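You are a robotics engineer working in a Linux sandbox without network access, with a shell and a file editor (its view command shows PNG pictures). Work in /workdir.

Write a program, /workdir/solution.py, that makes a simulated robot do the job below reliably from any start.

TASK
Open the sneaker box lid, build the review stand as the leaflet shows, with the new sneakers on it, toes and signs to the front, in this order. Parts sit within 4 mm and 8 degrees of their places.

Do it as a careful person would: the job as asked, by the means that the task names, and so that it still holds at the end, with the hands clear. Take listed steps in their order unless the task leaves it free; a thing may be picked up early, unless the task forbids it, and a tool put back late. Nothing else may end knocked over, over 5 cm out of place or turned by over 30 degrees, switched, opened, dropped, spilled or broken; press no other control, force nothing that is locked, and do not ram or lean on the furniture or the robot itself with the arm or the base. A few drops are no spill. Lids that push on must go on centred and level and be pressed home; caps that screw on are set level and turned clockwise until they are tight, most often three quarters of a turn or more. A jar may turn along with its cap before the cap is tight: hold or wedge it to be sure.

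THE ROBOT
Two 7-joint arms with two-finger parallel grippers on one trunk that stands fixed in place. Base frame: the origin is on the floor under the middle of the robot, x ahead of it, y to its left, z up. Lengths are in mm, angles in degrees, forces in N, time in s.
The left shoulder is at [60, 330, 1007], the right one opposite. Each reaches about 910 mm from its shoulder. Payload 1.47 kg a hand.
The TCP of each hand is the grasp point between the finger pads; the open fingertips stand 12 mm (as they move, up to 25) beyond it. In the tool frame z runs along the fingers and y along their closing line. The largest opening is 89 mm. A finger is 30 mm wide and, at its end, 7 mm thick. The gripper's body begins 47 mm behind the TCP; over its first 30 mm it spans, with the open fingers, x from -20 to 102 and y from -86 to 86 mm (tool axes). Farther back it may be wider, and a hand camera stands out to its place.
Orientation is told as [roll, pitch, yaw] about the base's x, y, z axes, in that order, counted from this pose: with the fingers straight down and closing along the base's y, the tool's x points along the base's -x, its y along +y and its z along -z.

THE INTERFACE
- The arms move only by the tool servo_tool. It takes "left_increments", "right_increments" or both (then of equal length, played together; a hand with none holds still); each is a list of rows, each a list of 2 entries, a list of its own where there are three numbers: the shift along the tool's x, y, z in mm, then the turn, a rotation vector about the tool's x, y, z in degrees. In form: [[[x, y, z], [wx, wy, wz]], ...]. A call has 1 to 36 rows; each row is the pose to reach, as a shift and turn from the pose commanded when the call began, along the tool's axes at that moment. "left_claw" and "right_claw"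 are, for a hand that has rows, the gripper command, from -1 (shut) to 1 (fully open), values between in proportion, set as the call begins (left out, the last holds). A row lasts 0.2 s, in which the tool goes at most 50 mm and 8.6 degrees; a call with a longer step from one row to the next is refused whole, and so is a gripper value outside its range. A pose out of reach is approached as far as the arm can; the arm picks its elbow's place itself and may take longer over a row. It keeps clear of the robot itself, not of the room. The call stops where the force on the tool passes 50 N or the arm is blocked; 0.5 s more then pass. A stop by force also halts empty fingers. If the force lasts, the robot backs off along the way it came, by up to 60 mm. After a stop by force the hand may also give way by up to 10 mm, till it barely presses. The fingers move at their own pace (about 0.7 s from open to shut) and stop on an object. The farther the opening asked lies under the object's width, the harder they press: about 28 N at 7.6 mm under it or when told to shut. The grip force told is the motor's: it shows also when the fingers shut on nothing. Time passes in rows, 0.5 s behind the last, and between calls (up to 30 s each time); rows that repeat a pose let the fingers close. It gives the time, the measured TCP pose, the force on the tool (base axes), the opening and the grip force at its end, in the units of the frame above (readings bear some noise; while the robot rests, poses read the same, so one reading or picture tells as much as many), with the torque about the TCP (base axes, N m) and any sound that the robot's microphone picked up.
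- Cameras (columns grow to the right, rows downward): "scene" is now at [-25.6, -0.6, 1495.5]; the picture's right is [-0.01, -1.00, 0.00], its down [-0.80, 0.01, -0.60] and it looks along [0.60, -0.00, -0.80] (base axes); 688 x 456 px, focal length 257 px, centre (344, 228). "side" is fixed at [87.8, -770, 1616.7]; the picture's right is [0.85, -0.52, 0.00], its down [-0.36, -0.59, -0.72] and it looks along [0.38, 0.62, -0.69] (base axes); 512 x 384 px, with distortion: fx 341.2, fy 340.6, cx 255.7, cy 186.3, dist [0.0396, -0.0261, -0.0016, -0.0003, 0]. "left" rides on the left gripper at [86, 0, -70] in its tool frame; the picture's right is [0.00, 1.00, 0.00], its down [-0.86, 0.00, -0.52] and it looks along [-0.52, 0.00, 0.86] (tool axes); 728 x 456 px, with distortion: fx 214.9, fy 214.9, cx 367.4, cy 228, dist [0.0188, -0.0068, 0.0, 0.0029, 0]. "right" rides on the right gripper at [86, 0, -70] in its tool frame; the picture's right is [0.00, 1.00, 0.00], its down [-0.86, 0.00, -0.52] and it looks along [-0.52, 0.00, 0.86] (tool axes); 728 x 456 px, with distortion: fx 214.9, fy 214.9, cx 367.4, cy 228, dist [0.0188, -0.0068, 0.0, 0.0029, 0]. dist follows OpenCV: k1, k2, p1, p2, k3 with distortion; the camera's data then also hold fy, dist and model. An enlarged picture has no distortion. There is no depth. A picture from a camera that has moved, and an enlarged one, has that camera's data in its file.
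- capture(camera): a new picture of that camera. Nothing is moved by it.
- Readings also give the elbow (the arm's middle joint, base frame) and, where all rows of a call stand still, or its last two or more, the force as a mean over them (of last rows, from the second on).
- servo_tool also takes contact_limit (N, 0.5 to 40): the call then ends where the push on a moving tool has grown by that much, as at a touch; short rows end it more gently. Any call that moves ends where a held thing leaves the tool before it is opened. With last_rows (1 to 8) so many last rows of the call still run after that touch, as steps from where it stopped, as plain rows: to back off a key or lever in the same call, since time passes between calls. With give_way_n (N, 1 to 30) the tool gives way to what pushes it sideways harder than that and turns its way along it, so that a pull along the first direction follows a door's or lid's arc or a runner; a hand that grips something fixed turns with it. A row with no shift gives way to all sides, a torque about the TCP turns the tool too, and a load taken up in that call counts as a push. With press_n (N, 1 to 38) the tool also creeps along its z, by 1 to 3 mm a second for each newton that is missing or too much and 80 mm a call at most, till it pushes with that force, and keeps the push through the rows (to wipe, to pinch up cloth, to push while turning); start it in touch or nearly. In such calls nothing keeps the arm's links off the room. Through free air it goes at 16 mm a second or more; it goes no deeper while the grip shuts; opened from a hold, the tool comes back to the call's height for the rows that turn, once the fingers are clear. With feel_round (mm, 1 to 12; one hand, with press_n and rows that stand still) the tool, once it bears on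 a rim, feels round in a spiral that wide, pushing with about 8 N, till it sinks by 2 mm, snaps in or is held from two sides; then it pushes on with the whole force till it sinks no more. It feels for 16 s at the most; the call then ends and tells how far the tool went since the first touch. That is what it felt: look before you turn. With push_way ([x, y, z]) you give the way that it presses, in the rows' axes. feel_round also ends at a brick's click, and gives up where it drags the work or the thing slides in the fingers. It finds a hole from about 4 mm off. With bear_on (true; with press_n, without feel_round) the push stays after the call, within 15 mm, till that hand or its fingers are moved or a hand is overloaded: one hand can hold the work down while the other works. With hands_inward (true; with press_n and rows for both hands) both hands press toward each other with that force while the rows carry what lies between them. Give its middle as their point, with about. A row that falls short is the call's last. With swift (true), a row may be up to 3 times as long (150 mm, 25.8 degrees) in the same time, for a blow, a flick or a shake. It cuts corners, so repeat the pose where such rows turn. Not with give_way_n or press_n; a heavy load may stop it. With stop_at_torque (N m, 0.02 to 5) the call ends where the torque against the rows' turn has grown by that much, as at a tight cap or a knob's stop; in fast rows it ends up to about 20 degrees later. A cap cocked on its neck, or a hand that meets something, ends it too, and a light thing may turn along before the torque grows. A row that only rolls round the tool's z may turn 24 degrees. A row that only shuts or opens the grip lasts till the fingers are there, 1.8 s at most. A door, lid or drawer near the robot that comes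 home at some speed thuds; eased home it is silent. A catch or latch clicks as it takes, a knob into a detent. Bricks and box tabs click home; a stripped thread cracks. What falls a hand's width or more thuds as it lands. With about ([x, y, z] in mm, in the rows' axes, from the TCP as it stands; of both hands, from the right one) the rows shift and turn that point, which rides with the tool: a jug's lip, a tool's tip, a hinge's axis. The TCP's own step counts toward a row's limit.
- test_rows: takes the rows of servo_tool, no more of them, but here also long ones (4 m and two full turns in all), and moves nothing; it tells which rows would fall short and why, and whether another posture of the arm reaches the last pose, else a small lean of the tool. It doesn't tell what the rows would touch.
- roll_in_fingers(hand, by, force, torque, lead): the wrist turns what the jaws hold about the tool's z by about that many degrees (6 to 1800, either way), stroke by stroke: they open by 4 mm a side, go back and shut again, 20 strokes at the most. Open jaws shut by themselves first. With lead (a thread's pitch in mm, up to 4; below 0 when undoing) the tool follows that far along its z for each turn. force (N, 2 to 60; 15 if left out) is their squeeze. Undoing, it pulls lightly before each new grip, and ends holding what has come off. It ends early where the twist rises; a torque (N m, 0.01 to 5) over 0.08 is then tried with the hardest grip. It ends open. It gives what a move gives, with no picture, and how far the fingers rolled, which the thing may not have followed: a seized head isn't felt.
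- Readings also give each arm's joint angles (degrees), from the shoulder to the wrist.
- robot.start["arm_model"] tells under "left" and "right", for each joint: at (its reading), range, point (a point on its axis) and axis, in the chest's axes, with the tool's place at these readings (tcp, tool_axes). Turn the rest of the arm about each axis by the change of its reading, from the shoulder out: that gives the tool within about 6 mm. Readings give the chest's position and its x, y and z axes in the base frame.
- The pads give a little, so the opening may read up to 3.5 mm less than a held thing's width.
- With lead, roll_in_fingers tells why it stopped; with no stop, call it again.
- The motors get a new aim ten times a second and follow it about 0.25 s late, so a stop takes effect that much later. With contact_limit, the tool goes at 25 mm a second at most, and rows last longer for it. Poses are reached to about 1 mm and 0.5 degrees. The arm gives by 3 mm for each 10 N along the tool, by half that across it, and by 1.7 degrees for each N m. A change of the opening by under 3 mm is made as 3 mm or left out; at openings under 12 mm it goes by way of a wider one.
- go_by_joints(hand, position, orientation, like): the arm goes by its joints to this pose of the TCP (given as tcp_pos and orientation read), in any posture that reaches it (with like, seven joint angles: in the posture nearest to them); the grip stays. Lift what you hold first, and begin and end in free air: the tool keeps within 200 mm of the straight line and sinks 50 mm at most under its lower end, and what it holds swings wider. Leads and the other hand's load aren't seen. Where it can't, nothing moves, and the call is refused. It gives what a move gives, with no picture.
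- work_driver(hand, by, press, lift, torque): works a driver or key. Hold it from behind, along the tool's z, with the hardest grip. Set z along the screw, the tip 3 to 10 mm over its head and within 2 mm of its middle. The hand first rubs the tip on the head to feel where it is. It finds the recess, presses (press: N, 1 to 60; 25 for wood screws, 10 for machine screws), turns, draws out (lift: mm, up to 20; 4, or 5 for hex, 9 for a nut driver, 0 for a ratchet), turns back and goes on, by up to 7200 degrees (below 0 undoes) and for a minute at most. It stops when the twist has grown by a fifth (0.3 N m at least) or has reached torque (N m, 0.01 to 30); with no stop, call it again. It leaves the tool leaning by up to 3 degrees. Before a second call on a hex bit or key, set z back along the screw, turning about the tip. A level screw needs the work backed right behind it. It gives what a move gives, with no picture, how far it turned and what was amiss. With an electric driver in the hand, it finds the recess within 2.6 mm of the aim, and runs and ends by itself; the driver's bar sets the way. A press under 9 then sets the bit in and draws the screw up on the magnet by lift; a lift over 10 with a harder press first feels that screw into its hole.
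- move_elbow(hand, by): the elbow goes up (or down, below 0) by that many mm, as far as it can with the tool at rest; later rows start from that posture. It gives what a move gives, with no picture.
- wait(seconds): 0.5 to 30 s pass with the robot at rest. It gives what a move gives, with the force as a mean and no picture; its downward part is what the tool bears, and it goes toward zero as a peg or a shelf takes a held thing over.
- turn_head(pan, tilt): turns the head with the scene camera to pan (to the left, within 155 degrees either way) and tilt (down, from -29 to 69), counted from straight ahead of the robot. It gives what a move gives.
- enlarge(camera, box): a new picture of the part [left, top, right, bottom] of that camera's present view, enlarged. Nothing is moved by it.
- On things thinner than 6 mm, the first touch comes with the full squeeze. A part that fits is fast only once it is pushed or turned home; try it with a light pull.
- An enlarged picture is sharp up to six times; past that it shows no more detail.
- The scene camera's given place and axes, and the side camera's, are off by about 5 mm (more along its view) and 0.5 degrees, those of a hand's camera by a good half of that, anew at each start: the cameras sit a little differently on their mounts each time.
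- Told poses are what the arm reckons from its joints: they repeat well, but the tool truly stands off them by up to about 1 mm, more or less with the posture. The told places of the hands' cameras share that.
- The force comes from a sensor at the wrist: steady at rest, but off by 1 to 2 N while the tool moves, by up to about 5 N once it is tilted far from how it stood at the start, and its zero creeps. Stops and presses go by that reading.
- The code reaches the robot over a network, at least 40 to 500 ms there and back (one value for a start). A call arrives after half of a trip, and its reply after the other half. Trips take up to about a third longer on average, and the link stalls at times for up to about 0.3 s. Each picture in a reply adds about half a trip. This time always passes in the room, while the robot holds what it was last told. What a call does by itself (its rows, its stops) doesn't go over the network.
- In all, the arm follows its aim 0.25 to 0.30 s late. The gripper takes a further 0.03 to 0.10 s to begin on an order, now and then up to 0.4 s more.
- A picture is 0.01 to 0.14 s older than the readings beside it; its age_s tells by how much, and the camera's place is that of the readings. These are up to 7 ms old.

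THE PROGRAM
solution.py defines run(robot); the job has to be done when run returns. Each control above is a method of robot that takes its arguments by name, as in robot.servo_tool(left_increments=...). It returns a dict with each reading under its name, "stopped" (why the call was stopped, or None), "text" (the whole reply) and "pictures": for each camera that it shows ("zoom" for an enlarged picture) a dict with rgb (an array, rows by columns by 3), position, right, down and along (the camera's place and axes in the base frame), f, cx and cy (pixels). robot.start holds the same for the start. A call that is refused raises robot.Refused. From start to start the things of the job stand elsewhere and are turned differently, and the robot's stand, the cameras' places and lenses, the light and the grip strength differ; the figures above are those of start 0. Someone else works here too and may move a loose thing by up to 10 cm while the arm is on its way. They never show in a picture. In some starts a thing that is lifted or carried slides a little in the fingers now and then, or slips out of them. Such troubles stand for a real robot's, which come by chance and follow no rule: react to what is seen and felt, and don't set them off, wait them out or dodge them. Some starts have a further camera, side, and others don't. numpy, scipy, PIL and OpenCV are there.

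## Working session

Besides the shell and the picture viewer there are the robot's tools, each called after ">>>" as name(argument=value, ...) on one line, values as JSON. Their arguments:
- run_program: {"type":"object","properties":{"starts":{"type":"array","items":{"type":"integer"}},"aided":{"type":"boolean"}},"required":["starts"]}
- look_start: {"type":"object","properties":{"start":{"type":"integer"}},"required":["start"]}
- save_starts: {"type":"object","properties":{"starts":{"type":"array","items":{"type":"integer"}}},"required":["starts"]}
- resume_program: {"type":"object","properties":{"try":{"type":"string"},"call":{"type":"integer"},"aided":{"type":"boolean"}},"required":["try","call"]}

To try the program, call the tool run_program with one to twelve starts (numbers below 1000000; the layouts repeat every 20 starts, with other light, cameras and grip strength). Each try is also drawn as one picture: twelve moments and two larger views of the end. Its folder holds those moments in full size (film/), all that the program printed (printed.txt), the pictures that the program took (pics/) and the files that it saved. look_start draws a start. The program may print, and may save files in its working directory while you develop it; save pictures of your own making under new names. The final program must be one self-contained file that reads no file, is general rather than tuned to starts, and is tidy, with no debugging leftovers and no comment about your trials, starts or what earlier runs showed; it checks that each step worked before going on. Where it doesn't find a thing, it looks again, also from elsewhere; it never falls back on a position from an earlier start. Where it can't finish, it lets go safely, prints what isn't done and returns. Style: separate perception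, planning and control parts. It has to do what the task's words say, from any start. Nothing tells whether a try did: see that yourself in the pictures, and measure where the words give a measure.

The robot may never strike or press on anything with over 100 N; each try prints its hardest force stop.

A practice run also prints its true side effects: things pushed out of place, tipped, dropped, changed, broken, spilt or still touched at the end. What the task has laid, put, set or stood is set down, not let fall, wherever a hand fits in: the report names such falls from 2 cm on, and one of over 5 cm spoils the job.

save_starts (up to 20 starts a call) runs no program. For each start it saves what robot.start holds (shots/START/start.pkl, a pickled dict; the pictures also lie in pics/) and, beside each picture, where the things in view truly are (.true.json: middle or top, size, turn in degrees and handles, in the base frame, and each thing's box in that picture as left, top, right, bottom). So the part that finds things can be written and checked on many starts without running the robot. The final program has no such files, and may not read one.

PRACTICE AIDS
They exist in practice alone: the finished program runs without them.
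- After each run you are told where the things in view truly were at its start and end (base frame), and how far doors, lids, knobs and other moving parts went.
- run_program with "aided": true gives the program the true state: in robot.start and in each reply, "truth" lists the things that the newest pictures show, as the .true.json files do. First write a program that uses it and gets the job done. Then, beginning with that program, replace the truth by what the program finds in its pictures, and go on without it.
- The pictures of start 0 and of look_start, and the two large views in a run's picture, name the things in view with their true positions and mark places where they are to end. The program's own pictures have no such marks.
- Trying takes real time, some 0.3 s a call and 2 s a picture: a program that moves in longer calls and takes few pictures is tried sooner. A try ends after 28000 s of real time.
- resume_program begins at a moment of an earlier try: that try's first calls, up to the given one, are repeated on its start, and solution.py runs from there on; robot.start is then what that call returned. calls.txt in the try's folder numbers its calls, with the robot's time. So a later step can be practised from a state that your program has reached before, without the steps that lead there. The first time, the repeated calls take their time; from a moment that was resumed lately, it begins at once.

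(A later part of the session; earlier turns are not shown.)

```bash
cd /workdir && cat src/a_geometry.py src/b_models.py
```

```text
"""Open a sneaker box, build the review stand of the leaflet and put the sneakers on it.

Parts of this file: geometry, models of the things, perception, planning, control, the job.
Lengths are in mm and angles in degrees; a pose is a 4 x 4 matrix in the robot's base frame.
"""
import functools
import itertools

import cv2
import numpy as np
from scipy.spatial import ConvexHull
from scipy.spatial.transform import Rotation

# ======================================================================================
# Geometry
# ======================================================================================

EX, EY, EZ = np.eye(3)


def turn(vector):
    """Rotation matrix of a rotation vector."""
    return cv2.Rodrigues(np.radians(np.asarray(vector, float)))[0]


def turn_vector(matrix):
    return Rotation.from_matrix(matrix[:3, :3]).as_rotvec(degrees=True)


def rx(angle):
    return turn([angle, 0, 0])


def ry(angle):
    return turn([0, angle, 0])


def rz(angle):
    return turn([0, 0, angle])


def pose(position=(0, 0, 0), rotation=None):
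    result = np.eye(4)
    result[:3, 3] = position
    if rotation is not None:
        result[:3, :3] = rotation
    return result


def inverse(frame):
    return pose(-frame[:3, :3].T @ frame[:3, 3], frame[:3, :3].T)


def apply(frame, points):
    return np.asarray(points, float) @ frame[:3, :3].T + frame[:3, 3]


def shifted(frame, shift):
    return pose(frame[:3, 3] + shift, frame[:3, :3])


def turned(frame, rotation, about):
    """The pose after a rotation, given in base axes, about a point."""
    return pose(about + rotation @ (frame[:3, 3] - about), rotation @ frame[:3, :3])


def apart(first, second):
    """Distance and angle between two poses."""
    cosine = (np.sum(first[:3, :3] * second[:3, :3]) - 1) / 2
    return np.linalg.norm(first[:3, 3] - second[:3, 3]), np.degrees(np.arccos(np.clip(cosine, -1, 1)))


def between(first, second, share):
    twist = turn_vector(first[:3, :3].T @ second[:3, :3])
    return pose(first[:3, 3] + share * (second[:3, 3] - first[:3, 3]), first[:3, :3] @ turn(share * twist))


def wrap(angle):
    return (angle + 180) % 360 - 180


def heading(frame):
    return np.degrees(np.arctan2(frame[1, 0], frame[0, 0]))


def lean(frame):
    return np.degrees(np.arccos(np.clip(frame[2, 2], -1, 1)))


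def unit(vectors):
    vectors = np.asarray(vectors, float)
    return vectors / np.maximum(np.linalg.norm(vectors, axis=-1, keepdims=True), 1e-9)


def grid(*axes):
    return np.stack(np.meshgrid(*axes, indexing="ij"), -1).reshape(-1, len(axes)).astype(float)


def along(corners, step, closed=False):
    """Points and directions at even steps along a line of straight pieces."""
    corners = np.asarray(corners, float)
    ends = np.roll(corners, -1, axis=0) if closed else corners[1:]
    points, ways = [], []
    for start, end in zip(corners, ends):
        count = max(1, round(np.linalg.norm(end - start) / step))
        points.append(start + np.outer((np.arange(count) + 0.5) / count, end - start))
        ways.append(np.tile(unit(end - start), (count, 1)))
    return np.vstack(points), np.vstack(ways)


class Solid:
    """A convex body, given by its corners."""

    def __init__(self, corners):
        self.corners = np.asarray(corners, float)
        planes = ConvexHull(self.corners).equations
        planes = planes[np.unique(planes.round(4) + 0.0, axis=0, return_index=True)[1]]
        self.normals, self.offsets = planes[:, :3], planes[:, 3]

    def distance(self, points):
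        """Below zero inside; outside never more than the true distance."""
        return (points @ self.normals.T + self.offsets).max(-1)

    def blocks(self, eye, points, margin):
        """Which points the body, grown by the margin, hides from the eye."""
        start = self.normals @ eye + self.offsets - margin
        slope = (points - eye) @ self.normals.T
        slope[np.abs(slope) < 1e-9] = 1e-9
        crossing = -start / slope
        enters = np.where(slope < 0, crossing, 0).max(1)
        leaves = np.where(slope > 0, crossing, 1).min(1)
        return np.maximum(enters, 0) < np.minimum(leaves, 1)

    def edges(self):
        on_face = np.abs(self.corners @ self.normals.T + self.offsets) < 1e-3
        pairs = itertools.combinations(range(len(self.corners)), 2)
        return [self.corners[[i, j]] for i, j in pairs if (on_face[i] & on_face[j]).sum() >= 2]

    def surface(self, step):
        """Points on the corners, edges and faces, about a step apart."""
        lattice = grid(*(np.arange(low, high + step, step) for low, high in
                         zip(self.corners.min(0), self.corners.max(0))))
        depths = lattice @ self.normals.T + self.offsets
        lattice -= depths.max(1, keepdims=True) * self.normals[depths.argmax(1)]
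        on_faces = lattice[(np.abs(depths.max(1)) <= step / 2) & (self.distance(lattice) < 0.01)]
        return np.vstack([self.corners, on_faces] + [along(ends, step)[0] for ends in self.edges()])


def block(xs, ys, zs):
    return Solid(grid(xs, ys, zs))


def stack(*layers):
    """A solid through centred rectangles, each given as half x, half y and height."""
    return Solid(np.vstack([grid((-x, x), (-y, y), (z,)) for x, y, z in layers]))


def rectangle(x, y, half_x, half_y, z):
    return [(x + i * half_x, y + j * half_y, z) for i, j in ((1, 1), (-1, 1), (-1, -1), (1, -1))]


def rounded(half_x, half_y, radius, z):
    return [(i * (half_x - radius) + radius * np.cos(a), j * (half_y - radius) + radius * np.sin(a), z)
            for k, (i, j) in enumerate(((1, 1), (-1, 1), (-1, -1), (1, -1)))
            for a in np.radians(90 * k + np.array([0, 30, 60, 90]))]


class Shape:
    """Solids, and the lines that a picture shows of them, as points with directions.

    Lines still count as seen when they lie as deep in the solids as sunk tells.
    """

    def __init__(self, solids, step=3.0, lines=None, sunk=0.25):
        self.solids, self.sunk = solids, sunk
        self.corners = np.vstack([solid.corners for solid in solids])
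        self.low, self.high = self.corners.min(0), self.corners.max(0)
        self.middle = (self.low + self.high) / 2
        self.radius = np.linalg.norm(self.corners - self.middle, axis=1).max()
        samples = self.own_edges(step) if lines is None else [along(line, step, True) for line in lines]
        self.points, self.ways = (np.vstack([np.zeros((0, 3))] + [sample[k] for sample in samples]) for k in (0, 1))

    def own_edges(self, step):
        """The solids' edges, without seams that lie inside the shape or flat on it."""
        ring = np.radians(np.arange(7.5, 360, 15))
        samples = []
        for ends in (ends for solid in self.solids for ends in solid.edges()):
            if np.linalg.norm(ends[1] - ends[0]) < 4:
                continue
            points, ways = along(ends, step)
            across = np.linalg.svd(ways[:1])[2][1:]
            probes = points[:, None] + 0.3 * np.c_[np.cos(ring), np.sin(ring)] @ across
            inside = (self.distance(probes) < 0).sum(1)
            keep = (np.abs(inside - 12) > 1) & (inside < 22)
            samples.append((points[keep], ways[keep]))
        return samples

    def distance(self, points):
        return np.min([solid.distance(points) for solid in self.solids], axis=0)

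    def blocks(self, eye, points, margin):
        return np.any([solid.blocks(eye, points, margin) for solid in self.solids], axis=0)

    def seen_from(self, eye):
        return ~self.blocks(eye, self.points, -self.sunk)


# ======================================================================================
# Models: the hand, the fixtures and the parts
# ======================================================================================

FULL_GAP = 88.8


def fingertip(gap):
    """How far beyond the TCP the fingertips stand at this opening."""
    return np.sqrt(55 ** 2 - (gap / 2 - 9) ** 2) - 30.04


@functools.cache
def hand_shape(gap):
    """The gripper with its camera and wrist, in the tool's frame; the fingers come first."""
    inner, tip = gap / 2, fingertip(gap)
    swing = np.radians(40.15) - np.arcsin((inner - 9) / 55)
    knuckle = (35 + 51 * np.cos(swing) - 20 * np.sin(swing), -91 + 51 * np.sin(swing) + 20 * np.cos(swing))
    finger = [(inner, tip), (inner + 7, tip), (inner + 13, tip - 9), (inner + 15, tip - 47), (inner, tip - 42)]
    links = [(inner + 2, tip - 45), (inner + 15, tip - 42), (inner + 32, tip - 58), knuckle, (40, -98), (10, -78)]
    solids = [Solid([(x, side * y, z) for y, z in outline for x in (-half, half)])
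              for outline, half in ((finger, 15.5), (links, 9)) for side in (1, -1)]
    bracket = np.vstack([grid((30, 44), (-7, 7), (-128, -116)), grid((80, 95), (-7, 7), (-95, -85))])
    solids += [stack((21, 35, -45), (22, 49, -55), (36, 50, -134), (40, 40, -160)),
               block((-54, -30), (-16, 16), (-117, -77)), block((73, 108), (-13, 13), (-97, -60)),
               Solid(bracket), Solid(rounded(45, 45, 44, -150) + rounded(45, 45, 44, -290))]
    return Shape(solids, lines=[])


@functools.cache
def hand_points(gap):
    solids = hand_shape(gap).solids
    return np.vstack([solid.surface(step) for solid, step in zip(solids, [7, 7] + [12] * 6 + [18])])


class Grip:
    """A way to hold a part: a point between the pads, the closing line, the width there, how far
    behind the fingertips the point may lie, and how much this grip is disliked."""

    def __init__(self, point, axis, width, depths, dislike=0.0):
        self.point, self.axis = np.array(point, float), np.array(axis, float)
        self.width, self.depths, self.dislike = width, depths, dislike


class Kind:
    """A sort of thing: its shape and colour, the poses that look the same, the ways it can lie and be held."""

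    def __init__(self, name, shape, colour=None, twins=(), rests=(), grips=()):
        self.name, self.shape, self.colour, self.grips = name, shape, colour, grips
        self.twins = [np.eye(4)] + list(twins)
        self.rests = [self.lying(rotation) for rotation in [np.eye(3)] + list(rests)]

    def lying(self, rotation):
        corners = self.shape.corners @ rotation.T
        middle = rotation @ self.shape.middle if rotation[2, 2] < 0.99 else np.zeros(3)
        return pose((-middle[0], -middle[1], -corners[:, 2].min()), rotation)

    def skin(self):
        return np.vstack([solid.surface(8) for solid in self.shape.solids])


class Thing:
    def __init__(self, kind, frame):
        self.kind, self.frame = kind, frame

    @property
    def middle(self):
        return apply(self.frame, self.kind.shape.middle)


def bar(name, length, colour, heights):
    ends = stack((6.5, 6.5, 0), (8, 8, 1.5), (8, 8, length - 1.5), (6.5, 6.5, length))
    quarters = [pose(rotation=rz(angle)) for angle in (0, 90, 180, 270)]
    twins = quarters[1:] + [quarter @ pose((0, 0, length), rx(180)) for quarter in quarters]
    grips = [Grip((0, 0, z), axis, 16, (7, 13, 20), dislike) for axis in (EX, EY)
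             for height, dislike in heights for z in {height, length - height}]
    return Kind(name, Shape([ends], 2.5 if length < 100 else 4), colour, twins, [ry(90)], grips)


def lips(front, back, outer):
    """The two raised sides of a rest."""
    return [Solid([(x, side * y, z) for xs, ys, z in (((front, back), (outer - 4, outer), 25),
                                                       ((front + 3, back - 3), (outer - 1.6, outer), 33))
                   for x in xs for y in ys]) for side in (1, -1)]


SOCKET = block((-14, 14), (-14, 14), (0, 18))
HALF_TURN = pose(rotation=rz(180))

SHORT_POST = bar("short post", 50, "metal", [(45, 2), (41, 0), (36, 0)])
LONG_POST = bar("long post", 90, "metal", [(76, 0), (62, 0)])
MAST = bar("mast", 190, "black", [(170, 3), (150, 0), (120, 0)])
PLATE = Kind("score plate", Shape([stack((1.3, 33.8, 0), (2.5, 35, 1.2), (2.5, 35, 42.8), (1.3, 33.8, 44))]),
             "white", rests=[ry(90), ry(-90)],
             grips=[Grip((0, y, 38), EX, 5, (8, 12), abs(y)) for y in (0, -7, 7)] + [Grip((0, 0, 36), EY, 70, (6, 11), 15)])
TOE_REST = Kind("toe rest", Shape([SOCKET, block((-21, 21), (-52, 52), (18, 25))] + lips(-21, 21, 52)),
                "white", [HALF_TURN], [rx(180)], [Grip((0, 0, 21.5), EX, 42, (7, 12))])
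HEEL_REST = Kind("heel rest", Shape([SOCKET, block((-24, 23.5), (-40, 40), (18, 25)),
                                     block((23, 28), (-36, 36), (18, 25)), block((27, 30.5), (-36, 36), (21.6, 39))]
                                    + lips(-24, 23.5, 40)),
                 "red", rests=[ry(187)],
                 grips=[Grip((0, 0, 25), EY, 80, (8, 14)), Grip((3.25, 0, 23), EX, 54.5, (8, 13), 5)])
SIGN = Kind("title sign", Shape([block((-14, 14), (-14, 14), (0, 17)), block((-4, 4), (-60, 60), (17, 67))]),
            "yellow", rests=[ry(101.3), ry(-101.3)], grips=[Grip((0, 0, 52), EX, 8, (10, 18))])

BASE_TOP, HOLE_DEPTH, SOCKET_DEPTH = 24, 18, 15
HOLES = {"short": [(98, 62), (-34, 62)], "long": [(98, -62), (-34, -62)], "mast": [(108, 0)]}
SLOT = (-108, 0)


def base_lines():
    """The outline, and both rims of each opening's chamfer."""
    openings = [(*SLOT, 2.7, 35.2)] + [(*hole, 8.2, 8.2) for holes in HOLES.values() for hole in holes]
    return [rounded(130, 120, 12, BASE_TOP)] + [rectangle(x, y, half_x + wider, half_y + wider, BASE_TOP - 1.5 + wider)
                                                for x, y, half_x, half_y in openings for wider in (0, 1.5)]


BASE = Kind("base", Shape([Solid(rounded(130, 120, 12, 0) + rounded(130, 120, 12, BASE_TOP))], 4, base_lines(), 2),
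            "walnut")
RACK = Kind("rack", Shape([block((-18, 18), (-125, 125), (0, 18))], 4,
                          [rounded(18, 125, 4, 18), rounded(18, 125, 4, 0)]
                          + [rectangle(0, y, 9.4, 9.4, 18) for y in range(-100, 101, 50)]), "pine")
HOLDER = Kind("plate holder", Shape([block((-12, 12), (-42, 42), (0, 12))]), "pine")
MAT = Kind("mat", Shape([block((-150, 150), (-450, 450), (-6, 0))], 8, [rectangle(0, 0, 150, 450, 0)]), "metal")
TABLE = Kind("table", Shape([block((-180, 500), (-630, 640), (-40, 0))], lines=[]))
LEAFLET = Kind("leaflet", Shape([stack((99, 210, 0), (1, 210, 280))], 8), "white")
BOX = Kind("box", Shape([block((-141.5, 141.5), (-110.5, 110.5), (84, 120)), block((-140, 140), (-105, 107), (0, 85))], 6),
           "purple")
```

```bash
cd /workdir && cat src/c_vision.py src/g_control.py
```

```text
# ======================================================================================
# Perception: pictures, and the fit of a shape to their edges
# ======================================================================================

class View:
    """An undistorted picture with the place of its camera."""

    def __init__(self, picture, camera, mounts):
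        self.camera, self.mounts = camera, mounts
        self.rgb = picture["rgb"]
        self.focal, self.centre = picture["f"], np.array([picture["cx"], picture["cy"]])
        self.size = np.array(self.rgb.shape[1::-1])
        axes = Rotation.from_matrix(np.c_[picture["right"], picture["down"], picture["along"]]).as_matrix()
        self.told = pose(picture["position"], axes)
        self.level = cv2.GaussianBlur(np.log(self.rgb.astype(np.float32) + 20), (0, 0), 0.9)
        self.own = []
        self.cache = {}

    @property
    def frame(self):
        return self.told @ self.mounts.get(self.camera, np.eye(4))

    @property
    def eye(self):
        return self.frame[:3, 3]

    def project(self, points):
        frame = self.frame
        local = (points - frame[:3, 3]) @ frame[:3, :3]
        return self.centre + self.focal * local[..., :2] / np.maximum(local[..., 2:], 1.0)

    def on_level(self, pixels, height):
        rays = np.c_[(np.asarray(pixels, float) - self.centre) / self.focal, np.ones(len(pixels))]
        rays = rays @ self.frame[:3, :3].T
        return self.eye + rays * ((height - self.eye[2]) / np.minimum(rays[:, 2], -1e-3))[:, None]

    def scale(self, point):
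        """Pixels to a millimetre at this point."""
        return self.focal / max((point - self.eye) @ self.frame[:3, 2], 1.0)

    def shows(self, points, screens=(), margin=1.0):
        """Which points lie in the picture and are hidden neither by the screens nor by the robot."""
        pixels = self.project(points)
        shown = np.all((pixels > 3) & (pixels < self.size - 4), axis=-1)
        for shape, frame in itertools.chain(screens, self.own):
            if shown.any():
                back = inverse(frame)
                shown[shown] = ~shape.blocks(apply(back, self.eye), apply(back, points[shown]), margin)
        return shown

    def read(self, image, pixels):
        pixels = np.asarray(pixels, np.float32)
        return cv2.remap(image, pixels[..., 0], pixels[..., 1], cv2.INTER_LINEAR, borderMode=cv2.BORDER_REPLICATE)


class Trace:
    """The edges that one view shows near the lines of a shape."""

    FAINT = 0.012

    def __init__(self, view, shape, frame, screens, reach):
        self.view = view
        chosen = np.flatnonzero(shape.seen_from(apply(inverse(frame), view.eye)))
        points = apply(frame, shape.points[chosen])
        ways = view.project(points + shape.ways[chosen] @ frame[:3, :3].T) - view.project(points)
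        self.scale = view.scale(apply(frame, shape.middle))
        keep = view.shows(points, screens) & (np.linalg.norm(ways, axis=1) > 0.25 * self.scale)
        self.points, self.pixels, ways = shape.points[chosen[keep]], view.project(points[keep]), unit(ways[keep])
        self.normals = ways[:, ::-1] * [1, -1]
        self.offsets = self.strengths = np.zeros((0, 1))
        if keep.any():
            self.find_edges(ways, int(min(reach * self.scale + 4, 70)))

    def find_edges(self, ways, span):
        steps = np.arange(-span - 2, span + 3)
        lines = self.pixels[:, None] + steps[None, :, None] * self.normals[:, None]
        spread = np.clip(0.6 * self.scale, 1, 2.5)
        rows = [self.view.read(self.view.level, lines + k * spread * ways[:, None]) for k in (-2, -1, 0, 1, 2)]
        profile = np.mean(rows, axis=0)
        across = np.linalg.norm(profile[:, 2:] - profile[:, :-2], axis=-1) / 2
        lengthwise = np.linalg.norm(rows[3] - rows[1], axis=-1)[:, 2:-2] / (2 * spread)
        before, here, after = across[:, :-2], across[:, 1:-1], across[:, 2:]
        peak = (here > before) & (here >= after) & (here > 1.5 * lengthwise)
        self.offsets = steps[2:-2] + np.clip((before - after) / np.minimum(2 * (before + after - 2 * here), -1e-9), -1, 1)
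        self.strengths = np.where(peak, here ** 3 / (here ** 3 + self.FAINT ** 3), 0)

    def pull(self, frame, width):
        """For each point: how far off the edge lies, in pixels, and how sure that is."""
        now = np.sum((self.view.project(apply(frame, self.points)) - self.pixels) * self.normals, axis=1)
        misses = self.offsets - now[:, None]
        votes = self.strengths * np.exp(-0.5 * (misses / max(width * self.scale, 0.7)) ** 2)
        total = votes.sum(1)
        return (votes * misses).sum(1) / (total + 1e-9), np.minimum(total, 1)

    def slopes(self, frame, pivot):
        """How the points move along their normals with the shape's pose and with the camera's mount."""
        camera = self.view.frame
        points = apply(frame, self.points)
        local = (points - camera[:3, 3]) @ camera[:3, :3]
        depth = -np.sum(self.normals * local[:, :2], axis=1) / local[:, 2]
        by_local = np.c_[self.normals, depth] * self.view.focal / local[:, 2:]
        by_point = by_local @ camera[:3, :3].T
        return (np.c_[by_point, np.radians(np.cross(points - pivot, by_point))],
                -np.c_[by_local, np.radians(np.cross(local, by_local))])


class Fit:
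    """A pose, the share of the shape's lines that the pictures bear out, and on how many points that rests."""

    def __init__(self, frame, score, count):
        self.frame, self.score, self.count = frame, score, count


FREE = (30, 30, 30, 30, 30, 30)
FLAT = (30, 30, 1e-3, 1e-3, 1e-3, 30)
MOUNT_SPREAD = {"left": (2.5, 0.3), "right": (2.5, 0.3), "scene": (6.0, 0.6)}


def fit_shape(views, shape, frame, screens=(), spread=FLAT, reach=5.0, calibrate=()):
    """Moves a shape until its lines lie on the pictures' edges.

    spread tells how far each coordinate of the pose may stray; the cameras named in calibrate
    have their mounts fitted along with it.
    """
    names = list(calibrate)
    stiffness = np.concatenate([spread] + [np.repeat(MOUNT_SPREAD[name], 3) for name in names]) ** -2.0
    moved = np.zeros(len(stiffness))
    mounts = views[0].mounts
    for stage in (reach, max(reach / 2.5, 1.0), 0.8):
        traces = [trace for trace in (Trace(view, shape, frame, screens, 2 * stage) for view in views)
                  if len(trace.points)]
        for width in stage * np.array([0.9, 0.9, 0.7, 0.7, 0.55, 0.55, 0.4, 0.4]):
            pivot = apply(frame, shape.middle)
            matrix, vector = np.diag(stiffness), -stiffness * moved
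            for trace in traces:
                misses, weights = trace.pull(frame, width)
                by_pose, by_mount = trace.slopes(frame, pivot)
                slopes = np.hstack([by_pose] + [by_mount * (name == trace.view.camera) for name in names])
                weights = weights * min(1.0, 40 / len(weights)) / (0.5 * trace.scale + 0.3) ** 2
                matrix += slopes.T @ (slopes * weights[:, None])
                vector += slopes.T @ (weights * misses)
            step = np.linalg.solve(matrix, vector)
            moved += step
            frame = shifted(turned(frame, turn(step[3:6]), pivot), step[:3])
            for name, change in zip(names, step[6:].reshape(-1, 6)):
                mounts[name] = mounts.get(name, np.eye(4)) @ pose(change[:3], turn(change[3:]))
    support = np.concatenate([trace.pull(frame, 0.7)[1] for trace in traces] + [np.zeros(0)])
    return Fit(frame, support.sum() / (len(support) + 5), len(support))


# ======================================================================================
# Control: the hands
# ======================================================================================

TOOL_AT_ZERO = np.diag([-1.0, 1.0, -1.0])


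class Trouble(Exception):
    """A step did not go as it should."""


class Link:
    """The robot, with its newest readings."""

    def __init__(self, robot):
        self.robot, self.readings = robot, dict(robot.start)

    def call(self, name, **arguments):
        reply = getattr(self.robot, name)(**arguments)
        self.readings.update({key: value for key, value in reply.items() if key != "pictures"})
        return reply


class Hand:
    """One arm with its gripper."""

    def __init__(self, link, side):
        self.link, self.side = link, side

    def reading(self, name):
        return np.array(self.link.readings[f"{self.side}_{name}"], float)

    @property
    def frame(self):
        axes = Rotation.from_euler("xyz", self.reading("orientation"), degrees=True).as_matrix()
        return pose(self.reading("tcp_pos"), axes @ TOOL_AT_ZERO)

    @property
    def gap(self):
        return float(np.clip(self.reading("finger_gap"), 0, FULL_GAP))

    def rows(self, path):
        back, rows, last = inverse(self.frame), [], np.zeros(3)
        for frame in path:
            twist = turn_vector(back @ frame)
            last = min(twist, twist - 360 * unit(twist), key=lambda option: np.linalg.norm(option - last))
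            rows.append([(back @ frame)[:3, 3].tolist(), last.tolist()])
        return {f"{self.side}_increments": rows}

    def play(self, path, gap=None, **options):
        """Runs through the poses; tells why the arm stopped, if it did."""
        if gap is not None:
            options[f"{self.side}_claw"] = float(np.clip(2 * gap / FULL_GAP - 1, -1, 1))
        while path:
            path = evenly([self.frame, path[0]], 49, 8.4) + path[1:]
            stopped = self.link.call("servo_tool", **self.rows(path[:36]), **options)["stopped"]
            if stopped:
                return stopped
            path = path[36:]
        return None

    def slide(self, goal, step=30.0, **options):
        return self.play(evenly([self.frame, goal], step) + [goal], **options)

    def can_follow(self, path):
        sparse = path[:-1][::len(path) // 35 + 1] + path[-1:]
        return not self.link.call("test_rows", **self.rows(sparse)).get(f"{self.side} hand would fall short")

    def set_posture(self, frame, joints):
        orientation = Rotation.from_matrix(frame[:3, :3] @ TOOL_AT_ZERO).as_euler("xyz", degrees=True)
        self.link.call("go_by_joints", hand=self.side, position=frame[:3, 3].tolist(),
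                       orientation=orientation.tolist(), like=joints.tolist())

    def set_gap(self, gap):
        self.play([self.frame], gap)
```

```bash
cd /workdir && cat src/f_planning.py exp/aid.py
```

```text
# ======================================================================================
# Planning: reach, clearance, grasps and routes
# ======================================================================================

DOWN = np.diag([1.0, -1.0, -1.0])


def hand_axes(yaw, tilt=0.0):
    """The camera's side points toward yaw, and the fingers lean that way by tilt."""
    return rz(yaw) @ ry(-tilt) @ DOWN


def tilt_of(tool):
    return 180 - lean(tool)


def raised(frame, height):
    return shifted(frame, height * EZ)


class Arm:
    """The kinematics of one arm, for many poses at once."""

    def __init__(self, model, chest):
        self.zero, self.limits = np.array(model["at"]), np.array(model["range"])
        self.points = apply(chest, model["point"])
        self.axes = unit(np.array(model["axis"]) @ chest[:3, :3].T)
        self.tool = chest @ pose(model["tcp"], np.transpose(model["tool_axes"]))
        self.shoulder = self.points[0]

    def chain(self, joints):
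        """The joints' points and axes and the tool's pose."""
        angles = np.radians(joints - self.zero)[:, :, None, None]
        frames = np.tile(np.eye(4), (len(joints), 1, 1))
        points, axes = [], []
        for k, (point, axis) in enumerate(zip(self.points, self.axes)):
            points.append(frames[:, :3, :3] @ point + frames[:, :3, 3])
            axes.append(frames[:, :3, :3] @ axis)
            cross = np.cross(np.eye(3), axis)
            rotation = np.eye(3) + np.sin(angles[:, k]) * cross + (1 - np.cos(angles[:, k])) * (cross @ cross)
            frames[:, :3, 3] += (frames[:, :3, :3] @ (point - rotation @ point)[..., None])[..., 0]
            frames[:, :3, :3] = frames[:, :3, :3] @ rotation
        return np.stack(points, 1), np.stack(axes, 1), frames @ self.tool

    def bearing(self, position):
        offset = position - self.shoulder
        return np.degrees(np.arctan2(offset[..., 1], offset[..., 0]))

    def solve(self, tools):
        """Joint angles with the elbow up, and the strain of each posture (infinite where out of reach)."""
        tools = np.asarray(tools)
        joints = np.tile([0.0, 15, 0, 90, 0, 60, 0], (len(tools), 1))
        joints[:, 0] = self.bearing(tools[:, :3, 3] - 247 * tools[:, :3, 2]) * self.axes[0, 2]
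        _, axes, reached = self.chain(joints)
        rest = reached[:, :3, :3].transpose(0, 2, 1) @ tools[:, :3, :3]
        roll = np.arctan2(rest[:, 1, 0] - rest[:, 0, 1], rest[:, 0, 0] + rest[:, 1, 1])
        joints[:, 6] = np.degrees(roll) * np.sum(axes[:, 6] * reached[:, :3, 2], axis=1)
        for _ in range(24):
            points, axes, reached = self.chain(joints)
            twist = Rotation.from_matrix(tools[:, :3, :3] @ reached[:, :3, :3].transpose(0, 2, 1)).as_rotvec()
            error = np.c_[(tools[:, :3, 3] - reached[:, :3, 3]) / 300, twist]
            slopes = np.concatenate([np.cross(axes, reached[:, None, :3, 3] - points) / 300, axes], 2)
            wish = -np.radians(joints) * [0, 0, 0.5, 0, 0.08, 0, 0]
            error_left = error - (wish[:, None] @ slopes)[:, 0]
            matrix = slopes.transpose(0, 2, 1) @ slopes + 0.001 * np.eye(6)
            step = wish + (slopes @ np.linalg.solve(matrix, error_left[..., None]))[..., 0]
            joints += np.degrees(step / np.maximum(np.abs(step).max(1, keepdims=True) / 0.35, 1))
            joints[:, 3] = np.maximum(joints[:, 3], 30)
        joints[:, 6] = wrap(joints[:, 6])
        room = np.minimum(joints - self.limits[:, 0], self.limits[:, 1] - joints).min(1)
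        strain = (np.maximum(65 - joints[:, 3], 0) * 0.8 + np.maximum(45 - room, 0) * 0.6
                  + np.maximum(25 - joints[:, 5], 0) * 0.4)
        fine = (np.abs(error).max(1) < 0.006) & (room > 14) & (joints[:, 3] > 38)
        return joints, np.where(fine, strain, np.inf)


def clearance(points, things, enough=25.0):
    """The least distance between the points and the things, up to what is enough."""
    low, high = points.min(0), points.max(0)
    for thing in things:
        shape = thing.kind.shape
        corners = apply(thing.frame, shape.corners)
        if np.any(corners.min(0) > high + enough) or np.any(corners.max(0) < low - enough):
            continue
        local = apply(inverse(thing.frame), points)
        margin = max(enough, 0)
        local = local[((local > shape.low - margin) & (local < shape.high + margin)).all(1)]
        if len(local):
            enough = min(enough, shape.distance(local).min())
    return enough


def swept(points, frames):
    return np.vstack([apply(frame, points) for frame in frames])


class Grasp:
    """The tool's pose in a part's frame, with the part's width and the opening to come and go with."""

    def __init__(self, tool, width, dislike):
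        self.tool, self.width, self.dislike = tool, width, dislike
        self.opening = min(round(width) + 18, 88)


@functools.cache
def grasps_of(kind):
    grasps = []
    for grip in kind.grips:
        for angle, side, depth in itertools.product(range(0, 360, 15), (1, -1), grip.depths):
            approach = turn(angle * grip.axis) @ -EZ
            axes = np.c_[np.cross(side * grip.axis, approach), side * grip.axis, approach]
            tool = pose(grip.point - (fingertip(grip.width) - depth) * approach, axes)
            grasp = Grasp(tool, grip.width, grip.dislike + 0.6 * (max(grip.depths) - depth))
            if kind.shape.distance(apply(tool, hand_points(grasp.opening))).min() > 3:
                grasps.append(grasp)
    return grasps


class Planner:
    """Chooses grasps and routes among the things that the world holds."""

    STEEPEST = 76

    def __init__(self, arms, world):
        self.arms, self.world = arms, world

    def others(self, *skipped):
        return [thing for thing in self.world.things if not any(thing is one for one in skipped)]

    def reach_costs(self, side, tools, rise):
        """The cost of working at each pose and a little above it."""
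        tools = np.array(tools)
        tilts = np.degrees(np.arccos(np.clip(-tools[:, 2, 2], -1, 1)))
        wrists = tools[:, :3, 3] - 247 * tools[:, :3, 2] - self.arms[side].shoulder
        chosen = np.flatnonzero((tilts < self.STEEPEST) & (np.linalg.norm(wrists, axis=1) < 725))
        costs = np.full(len(tools), np.inf)
        if len(chosen):
            above = tools[chosen] + pose(rise * EZ) - np.eye(4)
            joints, strain = self.arms[side].solve(np.vstack([tools[chosen], above]))
            costs[chosen] = strain.reshape(2, -1).max(0) + 0.25 * tilts[chosen]
        return costs

    def crowding(self, grasp, tool, things):
        """The cost of the hand's nearness to things as it comes down, shuts and opens."""
        points = np.vstack([swept(hand_points(grasp.opening), [raised(tool, z) for z in (0, 20, 45)]),
                            apply(tool, hand_points(round(grasp.width)))])
        room = clearance(points, things, 10)
        return np.inf if room < 2.5 else 0.4 * (10 - room) ** 2

    def transfer(self, thing, places, sides=("right", "left"), banned=()):
        """The best way to take a thing to one of the places in one grasp: cost, side, grasp and place."""
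        grasps = [grasp for grasp in grasps_of(thing.kind) if grasp not in banned]
        things, options = self.others(thing), []
        for side in sides:
            picks = self.reach_costs(side, [thing.frame @ grasp.tool for grasp in grasps], 60)
            pairs = [(picks[k] + grasp.dislike, side, grasp, place) for k, grasp in enumerate(grasps)
                     if picks[k] < np.inf for place in places]
            if pairs:
                puts = self.reach_costs(side, [place @ grasp.tool for _, _, grasp, place in pairs], 45)
                options += [(pair[0] + put, *pair[1:]) for pair, put in zip(pairs, puts) if put < np.inf]
        best, known = (np.inf, None, None, None), {}
        for cost, side, grasp, place in sorted(options, key=lambda option: option[0]):
            if cost >= best[0]:
                break
            if grasp not in known:
                known[grasp] = self.crowding(grasp, thing.frame @ grasp.tool, things)
            if cost + known[grasp] < best[0]:
                cost += known[grasp] + self.crowding(grasp, place @ grasp.tool, things)
                if cost < best[0]:
                    best = (cost, side, grasp, place)
        return best

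    def leg(self, side, start, goal, step):
        """Poses on a straight line; the hand rolls the way that its last joint can follow."""
        ends = []
        for frame in (start, goal):
            axes = frame[:3, :3] @ DOWN
            yaw = np.degrees(np.arctan2(axes[1, 0] - axes[0, 1], axes[0, 0] + axes[1, 1]))
            bearing = self.arms[side].bearing(frame[:3, 3] - 247 * frame[:3, 2])
            ends.append(np.r_[frame[:3, 3], bearing + wrap(yaw - bearing), turn_vector(rz(-yaw) @ axes)])
        change = ends[1] - ends[0]
        if apart(start, goal)[1] < 20:
            change[3] = wrap(change[3])
        count = int(max(np.linalg.norm(change[:3]) / step, np.linalg.norm(change[3:]) / 7.5)) + 1
        values = ends[0] + np.outer(np.arange(1, count + 1) / count, change)
        return [pose(value[:3], rz(value[3]) @ turn(value[4:]) @ DOWN) for value in values]

    def route(self, side, start, goal, points, things, step=40.0):
        """Poses from start to goal that keep the points, given in the tool's frame, clear of the things."""
        tight = min(clearance(apply(frame, points), things, 14) for frame in (start, goal)) - 2
        middle = (start[:3, 3] + goal[:3, 3]) / 2
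        inward = unit((self.arms[side].shoulder - middle) * [1, 1, 0])
        for rise, pull in sorted(itertools.product(range(-150, 301, 30), (0, 90, 180)),
                                 key=lambda pair: abs(pair[0]) + 1.5 * pair[1]):
            level = max(start[2, 3], goal[2, 3]) + rise
            first, last = (raised(frame, max(level - frame[2, 3], 0)) for frame in (start, goal))
            across = self.leg(side, first, last, step)
            bulge = pull * np.sin(np.pi * np.arange(1, len(across) + 1) / len(across))
            across = [shifted(frame, amount * inward) for frame, amount in zip(across, bulge)]
            path = evenly([start, first] + across + [goal], step)
            joints, strain = self.arms[side].solve(path)
            if np.isinf(strain[2:-1]).any() or np.abs(np.diff(joints[:, 6])).max(initial=0) > 90:
                continue
            if (clearance(swept(points, path), things, 14) > tight
                    and clearance(swept(points, evenly([first] + across, 20)[:-1] or [last]), things, 14) > 11):
                return path
        return None


def evenly(corners, step, angle=8.0):
    """Poses after the first corner, through the others, at most a step and an angle apart."""
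    path = []
    for start, end in zip(corners, corners[1:]):
        distance, twist = apart(start, end)
        if distance > 0.01 or twist > 0.01:
            count = int(np.ceil(max(distance / step, twist / angle)))
            path += [between(start, end, k / count) for k in range(1, count + 1)]
    return path or [corners[-1]]


# ---------------- experiment helpers
import pickle,time
np.set_printoptions(precision=1,suppress=True,linewidth=170)
NAMES={'short stand post':SHORT_POST,'long stand post':LONG_POST,'sign mast':MAST,'score plate':PLATE,'toe rest':TOE_REST,'heel rest':HEEL_REST,'title sign':SIGN,'stand base':BASE}
def thing_of(t):
    k=NAMES[t['name']]; R=rz(t['yaw']+90)
    if t['tilt']>60: R=rz(t['yaw'])@ry(90)
    return Thing(k,pose(np.array(t['centre'])-R@k.shape.middle,R))
class TW:
    def __init__(s,truth):
        seen={(t['name'],tuple(t['centre'])):t for t in truth}
        s.things=[thing_of(t) for t in seen.values() if t['name'] in NAMES]
        X,Y,_=[t for t in truth if t['name']=='sneaker box lid'][0]['centre']
        s.things+=[Thing(k,pose((X+x,Y+y,z))) for k,x,y,z in((BOX,0,11.5,716),(MAT,0,-321,716),(TABLE,0,-321,710),(RACK,118,-611,716),(HOLDER,52,-706,716),(LEAFLET,259,-241,710))]
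    def of(s,k): return [t for t in s.things if t.kind is k]
def arms_of(st):
    chest=pose(st['chest position'],np.transpose(st['chest axes'])); return {h:Arm(st['arm_model'][h],chest) for h in('left','right')}
def save(name,p,extra=None):
    cv2.imwrite(name+'.png',p['rgb'][...,::-1]); q=dict(p); q['extra']=extra; pickle.dump(q,open(name+'.pkl','wb'))
def steps(B,sock=9):
    o=[(PLATE,B@pose((*SLOT,6)))]+[(SHORT_POST,B@pose((*h,6))) for h in HOLES['short']]+[(LONG_POST,B@pose((*h,6))) for h in HOLES['long']]
    o+=[(HEEL_REST,B@pose((98,y,z-sock))) for y,z in((62,50),(-62,90))]+[(TOE_REST,B@pose((-34,y,z-sock))) for y,z in((62,50),(-62,90))]
    return o+[(MAST,B@pose((108,0,6))),(SIGN,B@pose((108,0,190-sock)))]
CAMP=np.array([86.,0,-70]); CAMD=np.array([-0.5181,0,0.8553])
def viewT(target,yaw,tilt,dist):
    R=hand_axes(yaw,tilt); return pose(np.array(target,float)-R@CAMD*dist-R@CAMP,R)
class X:
    def __init__(s,robot):
        s.link=Link(robot); s.A=arms_of(robot.start); s.H={h:Hand(s.link,h) for h in s.A}
        s.W=TW(robot.start['truth']); s.P=Planner(s.A,s.W)
        s.home={h:pose((400,y,1120),hand_axes(0)) for h,y in(('left',400),('right',-400))}
    def ready(s):
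        for h in s.H:
            s.H[h].set_posture(s.home[h],s.A[h].solve([s.home[h]])[0][0]); print(h,s.link.readings['clock'],s.link.readings[h+'_joint angles'])
    def go(s,h,T,gap,pts=None,skip=()):
        H=s.H[h]; p=hand_points(round(gap))
        if pts is not None: p=np.vstack([p,pts])
        path=s.P.route(h,H.frame,T,p,s.P.others(*skip))
        assert path is not None,'no route'
        ok=H.can_follow(path)
        if not ok: print('CANNOT FOLLOW',s.link.readings['text'][:600])
        st=H.play(path+[T],gap if pts is None else None)
        print('  go',h,len(path),'top',int(max(f[2,3] for f in path)),st,np.array(apart(H.frame,T)),np.array(s.link.readings[h+'_joint angles']).round(),s.A[h].solve([T])[0][0].round())
    def zoom(s,h,name,w=150):
        r=s.link.call('enlarge',camera=h,box=[int(367-w*1.6),228-w,int(367+w*1.6),228+w]); save(name,r['pictures']['zoom'],(s.H[h].frame,s.H[h].gap,r.get('truth'))); return r.get('truth') or []
    def put(s,n,t,T,detail=True,sock=False):
        k=t.kind; c,h,g,pl=s.P.transfer(t,[T@w for w in k.twins]); H=s.H[h]; G=t.frame@g.tool
        print(n,k.name,h,round(c),'tilt',round(tilt_of(G)),'w',g.width,'t',s.link.readings['clock'])
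        s.go(h,raised(G,60),g.opening); s.zoom(h,f'{n}_pre')
        H.slide(raised(G,12),20); st=H.slide(G,4); f0=H.reading('wrist_force'); H.set_gap(0); print('  grip',st,H.gap,H.reading('grip_force'),H.reading('wrist_force')-f0)
        H.slide(raised(G,30),5); print('  lifted',H.gap,H.reading('wrist_force')-f0); s.zoom(h,f'{n}_held')
        E=pl@g.tool; s.go(h,raised(E,36),g.width,apply(inverse(g.tool),k.skin),[t]); H.slide(raised(E,28),4); s.zoom(h,f'{n}_over'); f0=H.reading('wrist_force')
        for z in (20,14,8,3,0,-3,-6,-9):
            st=H.slide(raised(E,z),1.5,contact_limit=25); f=H.reading('wrist_force')-f0; print('   z',z,H.frame[:3,3]-E[:3,3],f,st or '',s.link.readings.get('sound') or '')
            if st or abs(f[2])>14: break
        H.slide(raised(H.frame,1)); H.set_gap(g.opening); H.slide(raised(E,50),10)
        tr=s.zoom(h,f'{n}_done'); t.frame=pl
        print('  true',[(q['centre'],q['yaw'],q['tilt']) for q in tr if NAMES.get(q['name']) in(k,BASE) and np.linalg.norm(q['centre']-t.middle)<150],t.middle)
```

```bash
cd /workdir && cat exp/e8.py; echo ------; cat exp/e9.py; echo -----; cat dev.py; echo ----; cat mont.py; ls runs/012_start2 runs/012_start2/pics | head -60; cat runs/012_start2/calls.txt | cut -c1-150 | head -60
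```

```text
def lid_tool(box,angle,u,w,gap=75):
    axes=rx(55-max(0,angle-40)*.8)@DOWN
    tip=np.array([-40,110.5,120])+rx(-angle)@[0,-u,w]
    return box@pose(tip-axes@[0,gap/2,fingertip(gap)],axes)
def run(robot):
    x=X(robot); x.ready(); H=x.H['left']; box=x.W.of(BOX)[0]; B=x.W.of(BASE)[0]
    for i,(yaw,tilt,d) in enumerate(((-20,31,330),(-110,10,300),(60,5,300),(-30,55,300))):
        x.go('left',viewT(B.frame[:3,3]+[0,0,24],yaw,tilt,d),88); x.zoom('left',f'lcal{i}',120)
    b=box.frame; x.go('left',lid_tool(b,0,250,-46),75); H.slide(lid_tool(b,0,214.5,-46),5)
    p=evenly([H.frame,lid_tool(b,0,215.5,9)],5)+evenly([lid_tool(b,0,215.5,9)]+[lid_tool(b,a,208,-46) for a in (15,20,30,45,60,75,90,105,120,135,150,160)],20)
    print(H.play(p),H.frame[:3,3]); H.slide(raised(H.frame,150),30)
    box.frame=raised(box.frame,0)
    for i,(t,yaw,tilt,d) in enumerate((((495,287,780),0,31,260),((495,185,780),0,31,260),((495,236,780),-90,10,260),((495,236,780),90,15,260),((520,236,780),0,0,260),((495,236,780),0,58,280),((520,236,780),-90,55,280))):
        T=viewT(t,yaw,tilt,d); H.play(x.P.leg('left',H.frame,raised(T,40),40)); H.slide(T); tr=x.zoom('left',f'shoe{i}',125)
    print([q for q in tr if 'sneaker' in q['name']])
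    H.play(x.P.leg('left',H.frame,pose((540,236,950),hand_axes(0)),40))
------
def run(robot):
    link=Link(robot); H=Hand(link,'left'); print(list(robot.start)[-4:])
    def tr(n,name):
        r=link.call('enlarge',camera='left',box=[60,0,668,380]); save(n,r['pictures']['zoom'],(H.frame,H.gap))
        return [(q['centre'],q['yaw'],q['tilt']) for q in r['truth'] if q['name']==name]
    S=pose((495,287,719)); n='right trail sneaker'
    H.set_gap(0)
    for p in ((70,0),(68,-24),(10,0)):
        T=S@pose((*p,125),hand_axes(0)); H.slide(T); st=H.slide(raised(T,-85),3,contact_limit=3); print('probe',p,H.frame[2,3]-fingertip(0)-719,bool(st)); H.slide(T)
    for i,(xx,z,tilt) in enumerate(((68,48,0),(62,42,25))):
        G=S@pose((xx,-23.5,z+14),hand_axes(0,tilt)); G=G@pose((0,0,14-fingertip(8)))
        H.slide(raised(G,50),gap=30); f0=H.reading('wrist_force'); q0=H.reading('ft_torque'); st=H.slide(G,4,contact_limit=4); print('down',st,H.frame[:3,3]-G[:3,3])
        H.set_gap(0); print('grip',H.gap,H.reading('wrist_force')-f0,tr(f'g{i}',n))
        for dz in (20,60):
            H.slide(raised(G,dz),5); print('lift',dz,H.gap,H.reading('wrist_force')-f0,(H.reading('ft_torque')-q0)*10,tr(f'l{i}_{dz}',n))
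        link.call('wait',seconds=8); print(tr(f'w{i}',n))
        H.slide(raised(G,0),4,contact_limit=6); print(H.frame[:3,3]-G[:3,3]); H.set_gap(30); H.slide(raised(G,60),10); q=tr(f'd{i}',n); print('put',q)
        S=pose((*q[0][0][:2],719),rz(q[0][1]-180))
-----
import glob,pickle,json
SRC=''.join(open(f).read() for f in sorted(glob.glob('/workdir/src/*.py')))
exec(compile(SRC,'/workdir/solution.py','exec'))
np.set_printoptions(precision=2,suppress=True,linewidth=150)
def L(f): return pickle.load(open(f,'rb'))
def draw(view,items,sc=1,gain=None):
    im=view.rgb[...,::-1].copy()
    if gain: im=cv2.convertScaleAbs(im,alpha=gain)
    im=cv2.resize(im,None,fx=sc,fy=sc,interpolation=cv2.INTER_CUBIC)
    for k,(sh,fr) in enumerate(items):
        P=apply(fr,sh.points[sh.seen_from(apply(inverse(fr),view.eye))])
        for u,v in (view.project(P)+.5)*sc-.5:
            if abs(u)<5000 and abs(v)<5000: cv2.circle(im,(int(u*16),int(v*16)),14,[(0,255,0),(255,255,0),(255,0,255)][k%3],-1,cv2.LINE_AA,4)
    return im
def sheet(ims,cols,out='/workdir/pics/m1.png',sc=1):
    h=max(i.shape[0] for i in ims); w=max(i.shape[1] for i in ims)
    M=np.zeros((h*((len(ims)+cols-1)//cols),w*cols,3),np.uint8)
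    for k,i in enumerate(ims): M[k//cols*h:k//cols*h+i.shape[0],k%cols*w:k%cols*w+i.shape[1]]=i
    cv2.imwrite(out,cv2.resize(M,None,fx=sc,fy=sc,interpolation=cv2.INTER_AREA))
def fit_dims(groups,maker,par,free,calibrate=(),stages=(3,2,1.2,.8,.6),viewfree=0.,quiet=False):
    """groups: list of (views, frame); maker(**par)->Shape"""
    par=dict(par); names=list(calibrate); allv=[v for g in groups for v in g[0]]
    for w in stages:
      for it in range(3):
        S=maker(**par); D=[]
        for k in free:
            for e in (1e-3,-1e-3):
                S2=maker(**{**par,k:par[k]+e})
                if len(S2.points)==len(S.points):
                    from scipy.spatial import cKDTree
                    D.append((S2.points[cKDTree(S2.points).query(S.points)[1]]-S.points)/e); break
            else: D.append(0*S.points)
        n=len(free)+6*len(names); N=n+3*len(allv); A=np.eye(N)*1e-2; b=np.zeros(N); sup=[]
        for i,nm in enumerate(names): A[len(free)+6*i:len(free)+6*i+6,len(free)+6*i:len(free)+6*i+6]+=np.diag([.1]*3+[5]*3)
        A[n:,n:]+=np.eye(N-n)*(1/max(viewfree,1e-3)**2); vi=0
        for views,F in groups:
          for v in views:
            vi+=1; Fv=shifted(F,getattr(v,'off',0))
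            t=Trace(v,S,Fv,(),2*w)
            if not len(t.points): continue
            idx=cKDTree(S.points).query(t.points)[1] if free else None
            m,wt=t.pull(Fv,w*.6); bp,bm=t.slopes(Fv,F[:3,3]); J=np.zeros((len(m),N))
            for j,d in enumerate(D): J[:,j]=np.sum(bp[:,:3]*(d[idx]@F[:3,:3].T),1)
            for i,nm in enumerate(names): J[:,len(free)+6*i:len(free)+6*i+6]=bm*(nm==v.camera)
            J[:,n+3*vi-3:n+3*vi]=bp[:,:3]; b[n+3*vi-3:n+3*vi]-=getattr(v,'off',np.zeros(3))/max(viewfree,1e-3)**2
            wt2=wt/(.3*t.scale+.3)**2; A+=J.T@(J*wt2[:,None]); b+=J.T@(wt2*m); sup.append(wt.mean())
        s=np.linalg.solve(A,b)
        for j,k in enumerate(free): par[k]+=s[j]
        for i,nm in enumerate(names):
            c=s[len(free)+6*i:len(free)+6*i+6]; m=allv[0].mounts; m[nm]=m.get(nm,np.eye(4))@pose(c[:3],turn(c[3:]))
        for i,v in enumerate(allv): v.off=getattr(v,'off',0)+s[n+3*i:n+3*i+3]
    if not quiet: print({k:round(float(par[k]),2) for k in free},np.round(sup,2))
    return par
----
import sys,cv2,numpy as np,os
# usage: mont.py out cols scale files...
out,cols,sc=sys.argv[1],int(sys.argv[2]),float(sys.argv[3]); I=[]
for f in sys.argv[4:]:
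    im=cv2.imread(f); im=cv2.resize(im,None,fx=sc,fy=sc,interpolation=cv2.INTER_AREA if sc<1 else cv2.INTER_CUBIC)
    cv2.putText(im,os.path.basename(f)[:-4],(4,16),0,.5,(0,255,0),1); I.append(im)
h=max(i.shape[0] for i in I); w=max(i.shape[1] for i in I)
M=np.zeros((h*((len(I)+cols-1)//cols),w*cols,3),np.uint8)
for k,i in enumerate(I): M[k//cols*h:k//cols*h+i.shape[0],k%cols*w:k%cols*w+i.shape[1]]=i
cv2.imwrite(out,M)
runs/012_start2:
calls.txt
film
film.png
lcal0.pkl
lcal0.png
lcal1.pkl
lcal1.png
lcal2.pkl
lcal2.png
lcal3.pkl
lcal3.png
pics
printed.txt
shoe0.pkl
shoe0.png
shoe1.pkl
shoe1.png
shoe2.pkl
shoe2.png
shoe3.pkl
shoe3.png
shoe4.pkl
shoe4.png
shoe5.pkl
shoe5.png
shoe6.pkl
shoe6.png
solution.py

runs/012_start2/pics:
000_left.json
000_left.png
000_right.json
000_right.png
000_scene.json
000_scene.png
000_side.json
000_side.png
006_zoom.json
006_zoom.png
010_zoom.json
010_zoom.png
014_zoom.json
014_zoom.png
017_zoom.json
017_zoom.png
030_zoom.json
030_zoom.png
033_zoom.json
033_zoom.png
037_zoom.json
037_zoom.png
041_zoom.json
041_zoom.png
045_zoom.json
045_zoom.png
049_zoom.json
049_zoom.png
053_zoom.json
1 3.4 s go_by_joints
2 6.8 s go_by_joints
3 7.0 s test_rows
4 11.3 s servo_tool
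5 11.5 s enlarge
6 11.9 s test_rows
7 15.6 s servo_tool
8 15.8 s enlarge
9 16.1 s test_rows
10 21.9 s servo_tool
11 22.1 s enlarge
12 22.4 s test_rows
13 26.4 s servo_tool
14 26.6 s enlarge
15 26.9 s test_rows
16 30.7 s servo_tool
17 33.2 s servo_tool
18 41.1 s servo_tool
19 43.9 s servo_tool
20 46.0 s servo_tool
21 48.6 s servo_tool
22 49.9 s servo_tool
23 50.1 s enlarge
24 51.6 s servo_tool
25 52.9 s servo_tool
26 53.1 s enlarge
27 56.6 s servo_tool
28 57.9 s servo_tool
29 58.1 s enlarge
30 63.9 s servo_tool
31 65.3 s servo_tool
32 65.5 s enlarge
33 69.1 s servo_tool
34 70.4 s servo_tool
35 70.6 s enlarge
36 74.3 s servo_tool
37 75.6 s servo_tool
38 75.8 s enlarge
39 79.1 s servo_tool
40 80.4 s servo_tool
41 80.6 s enlarge
42 83.8 s servo_tool
```

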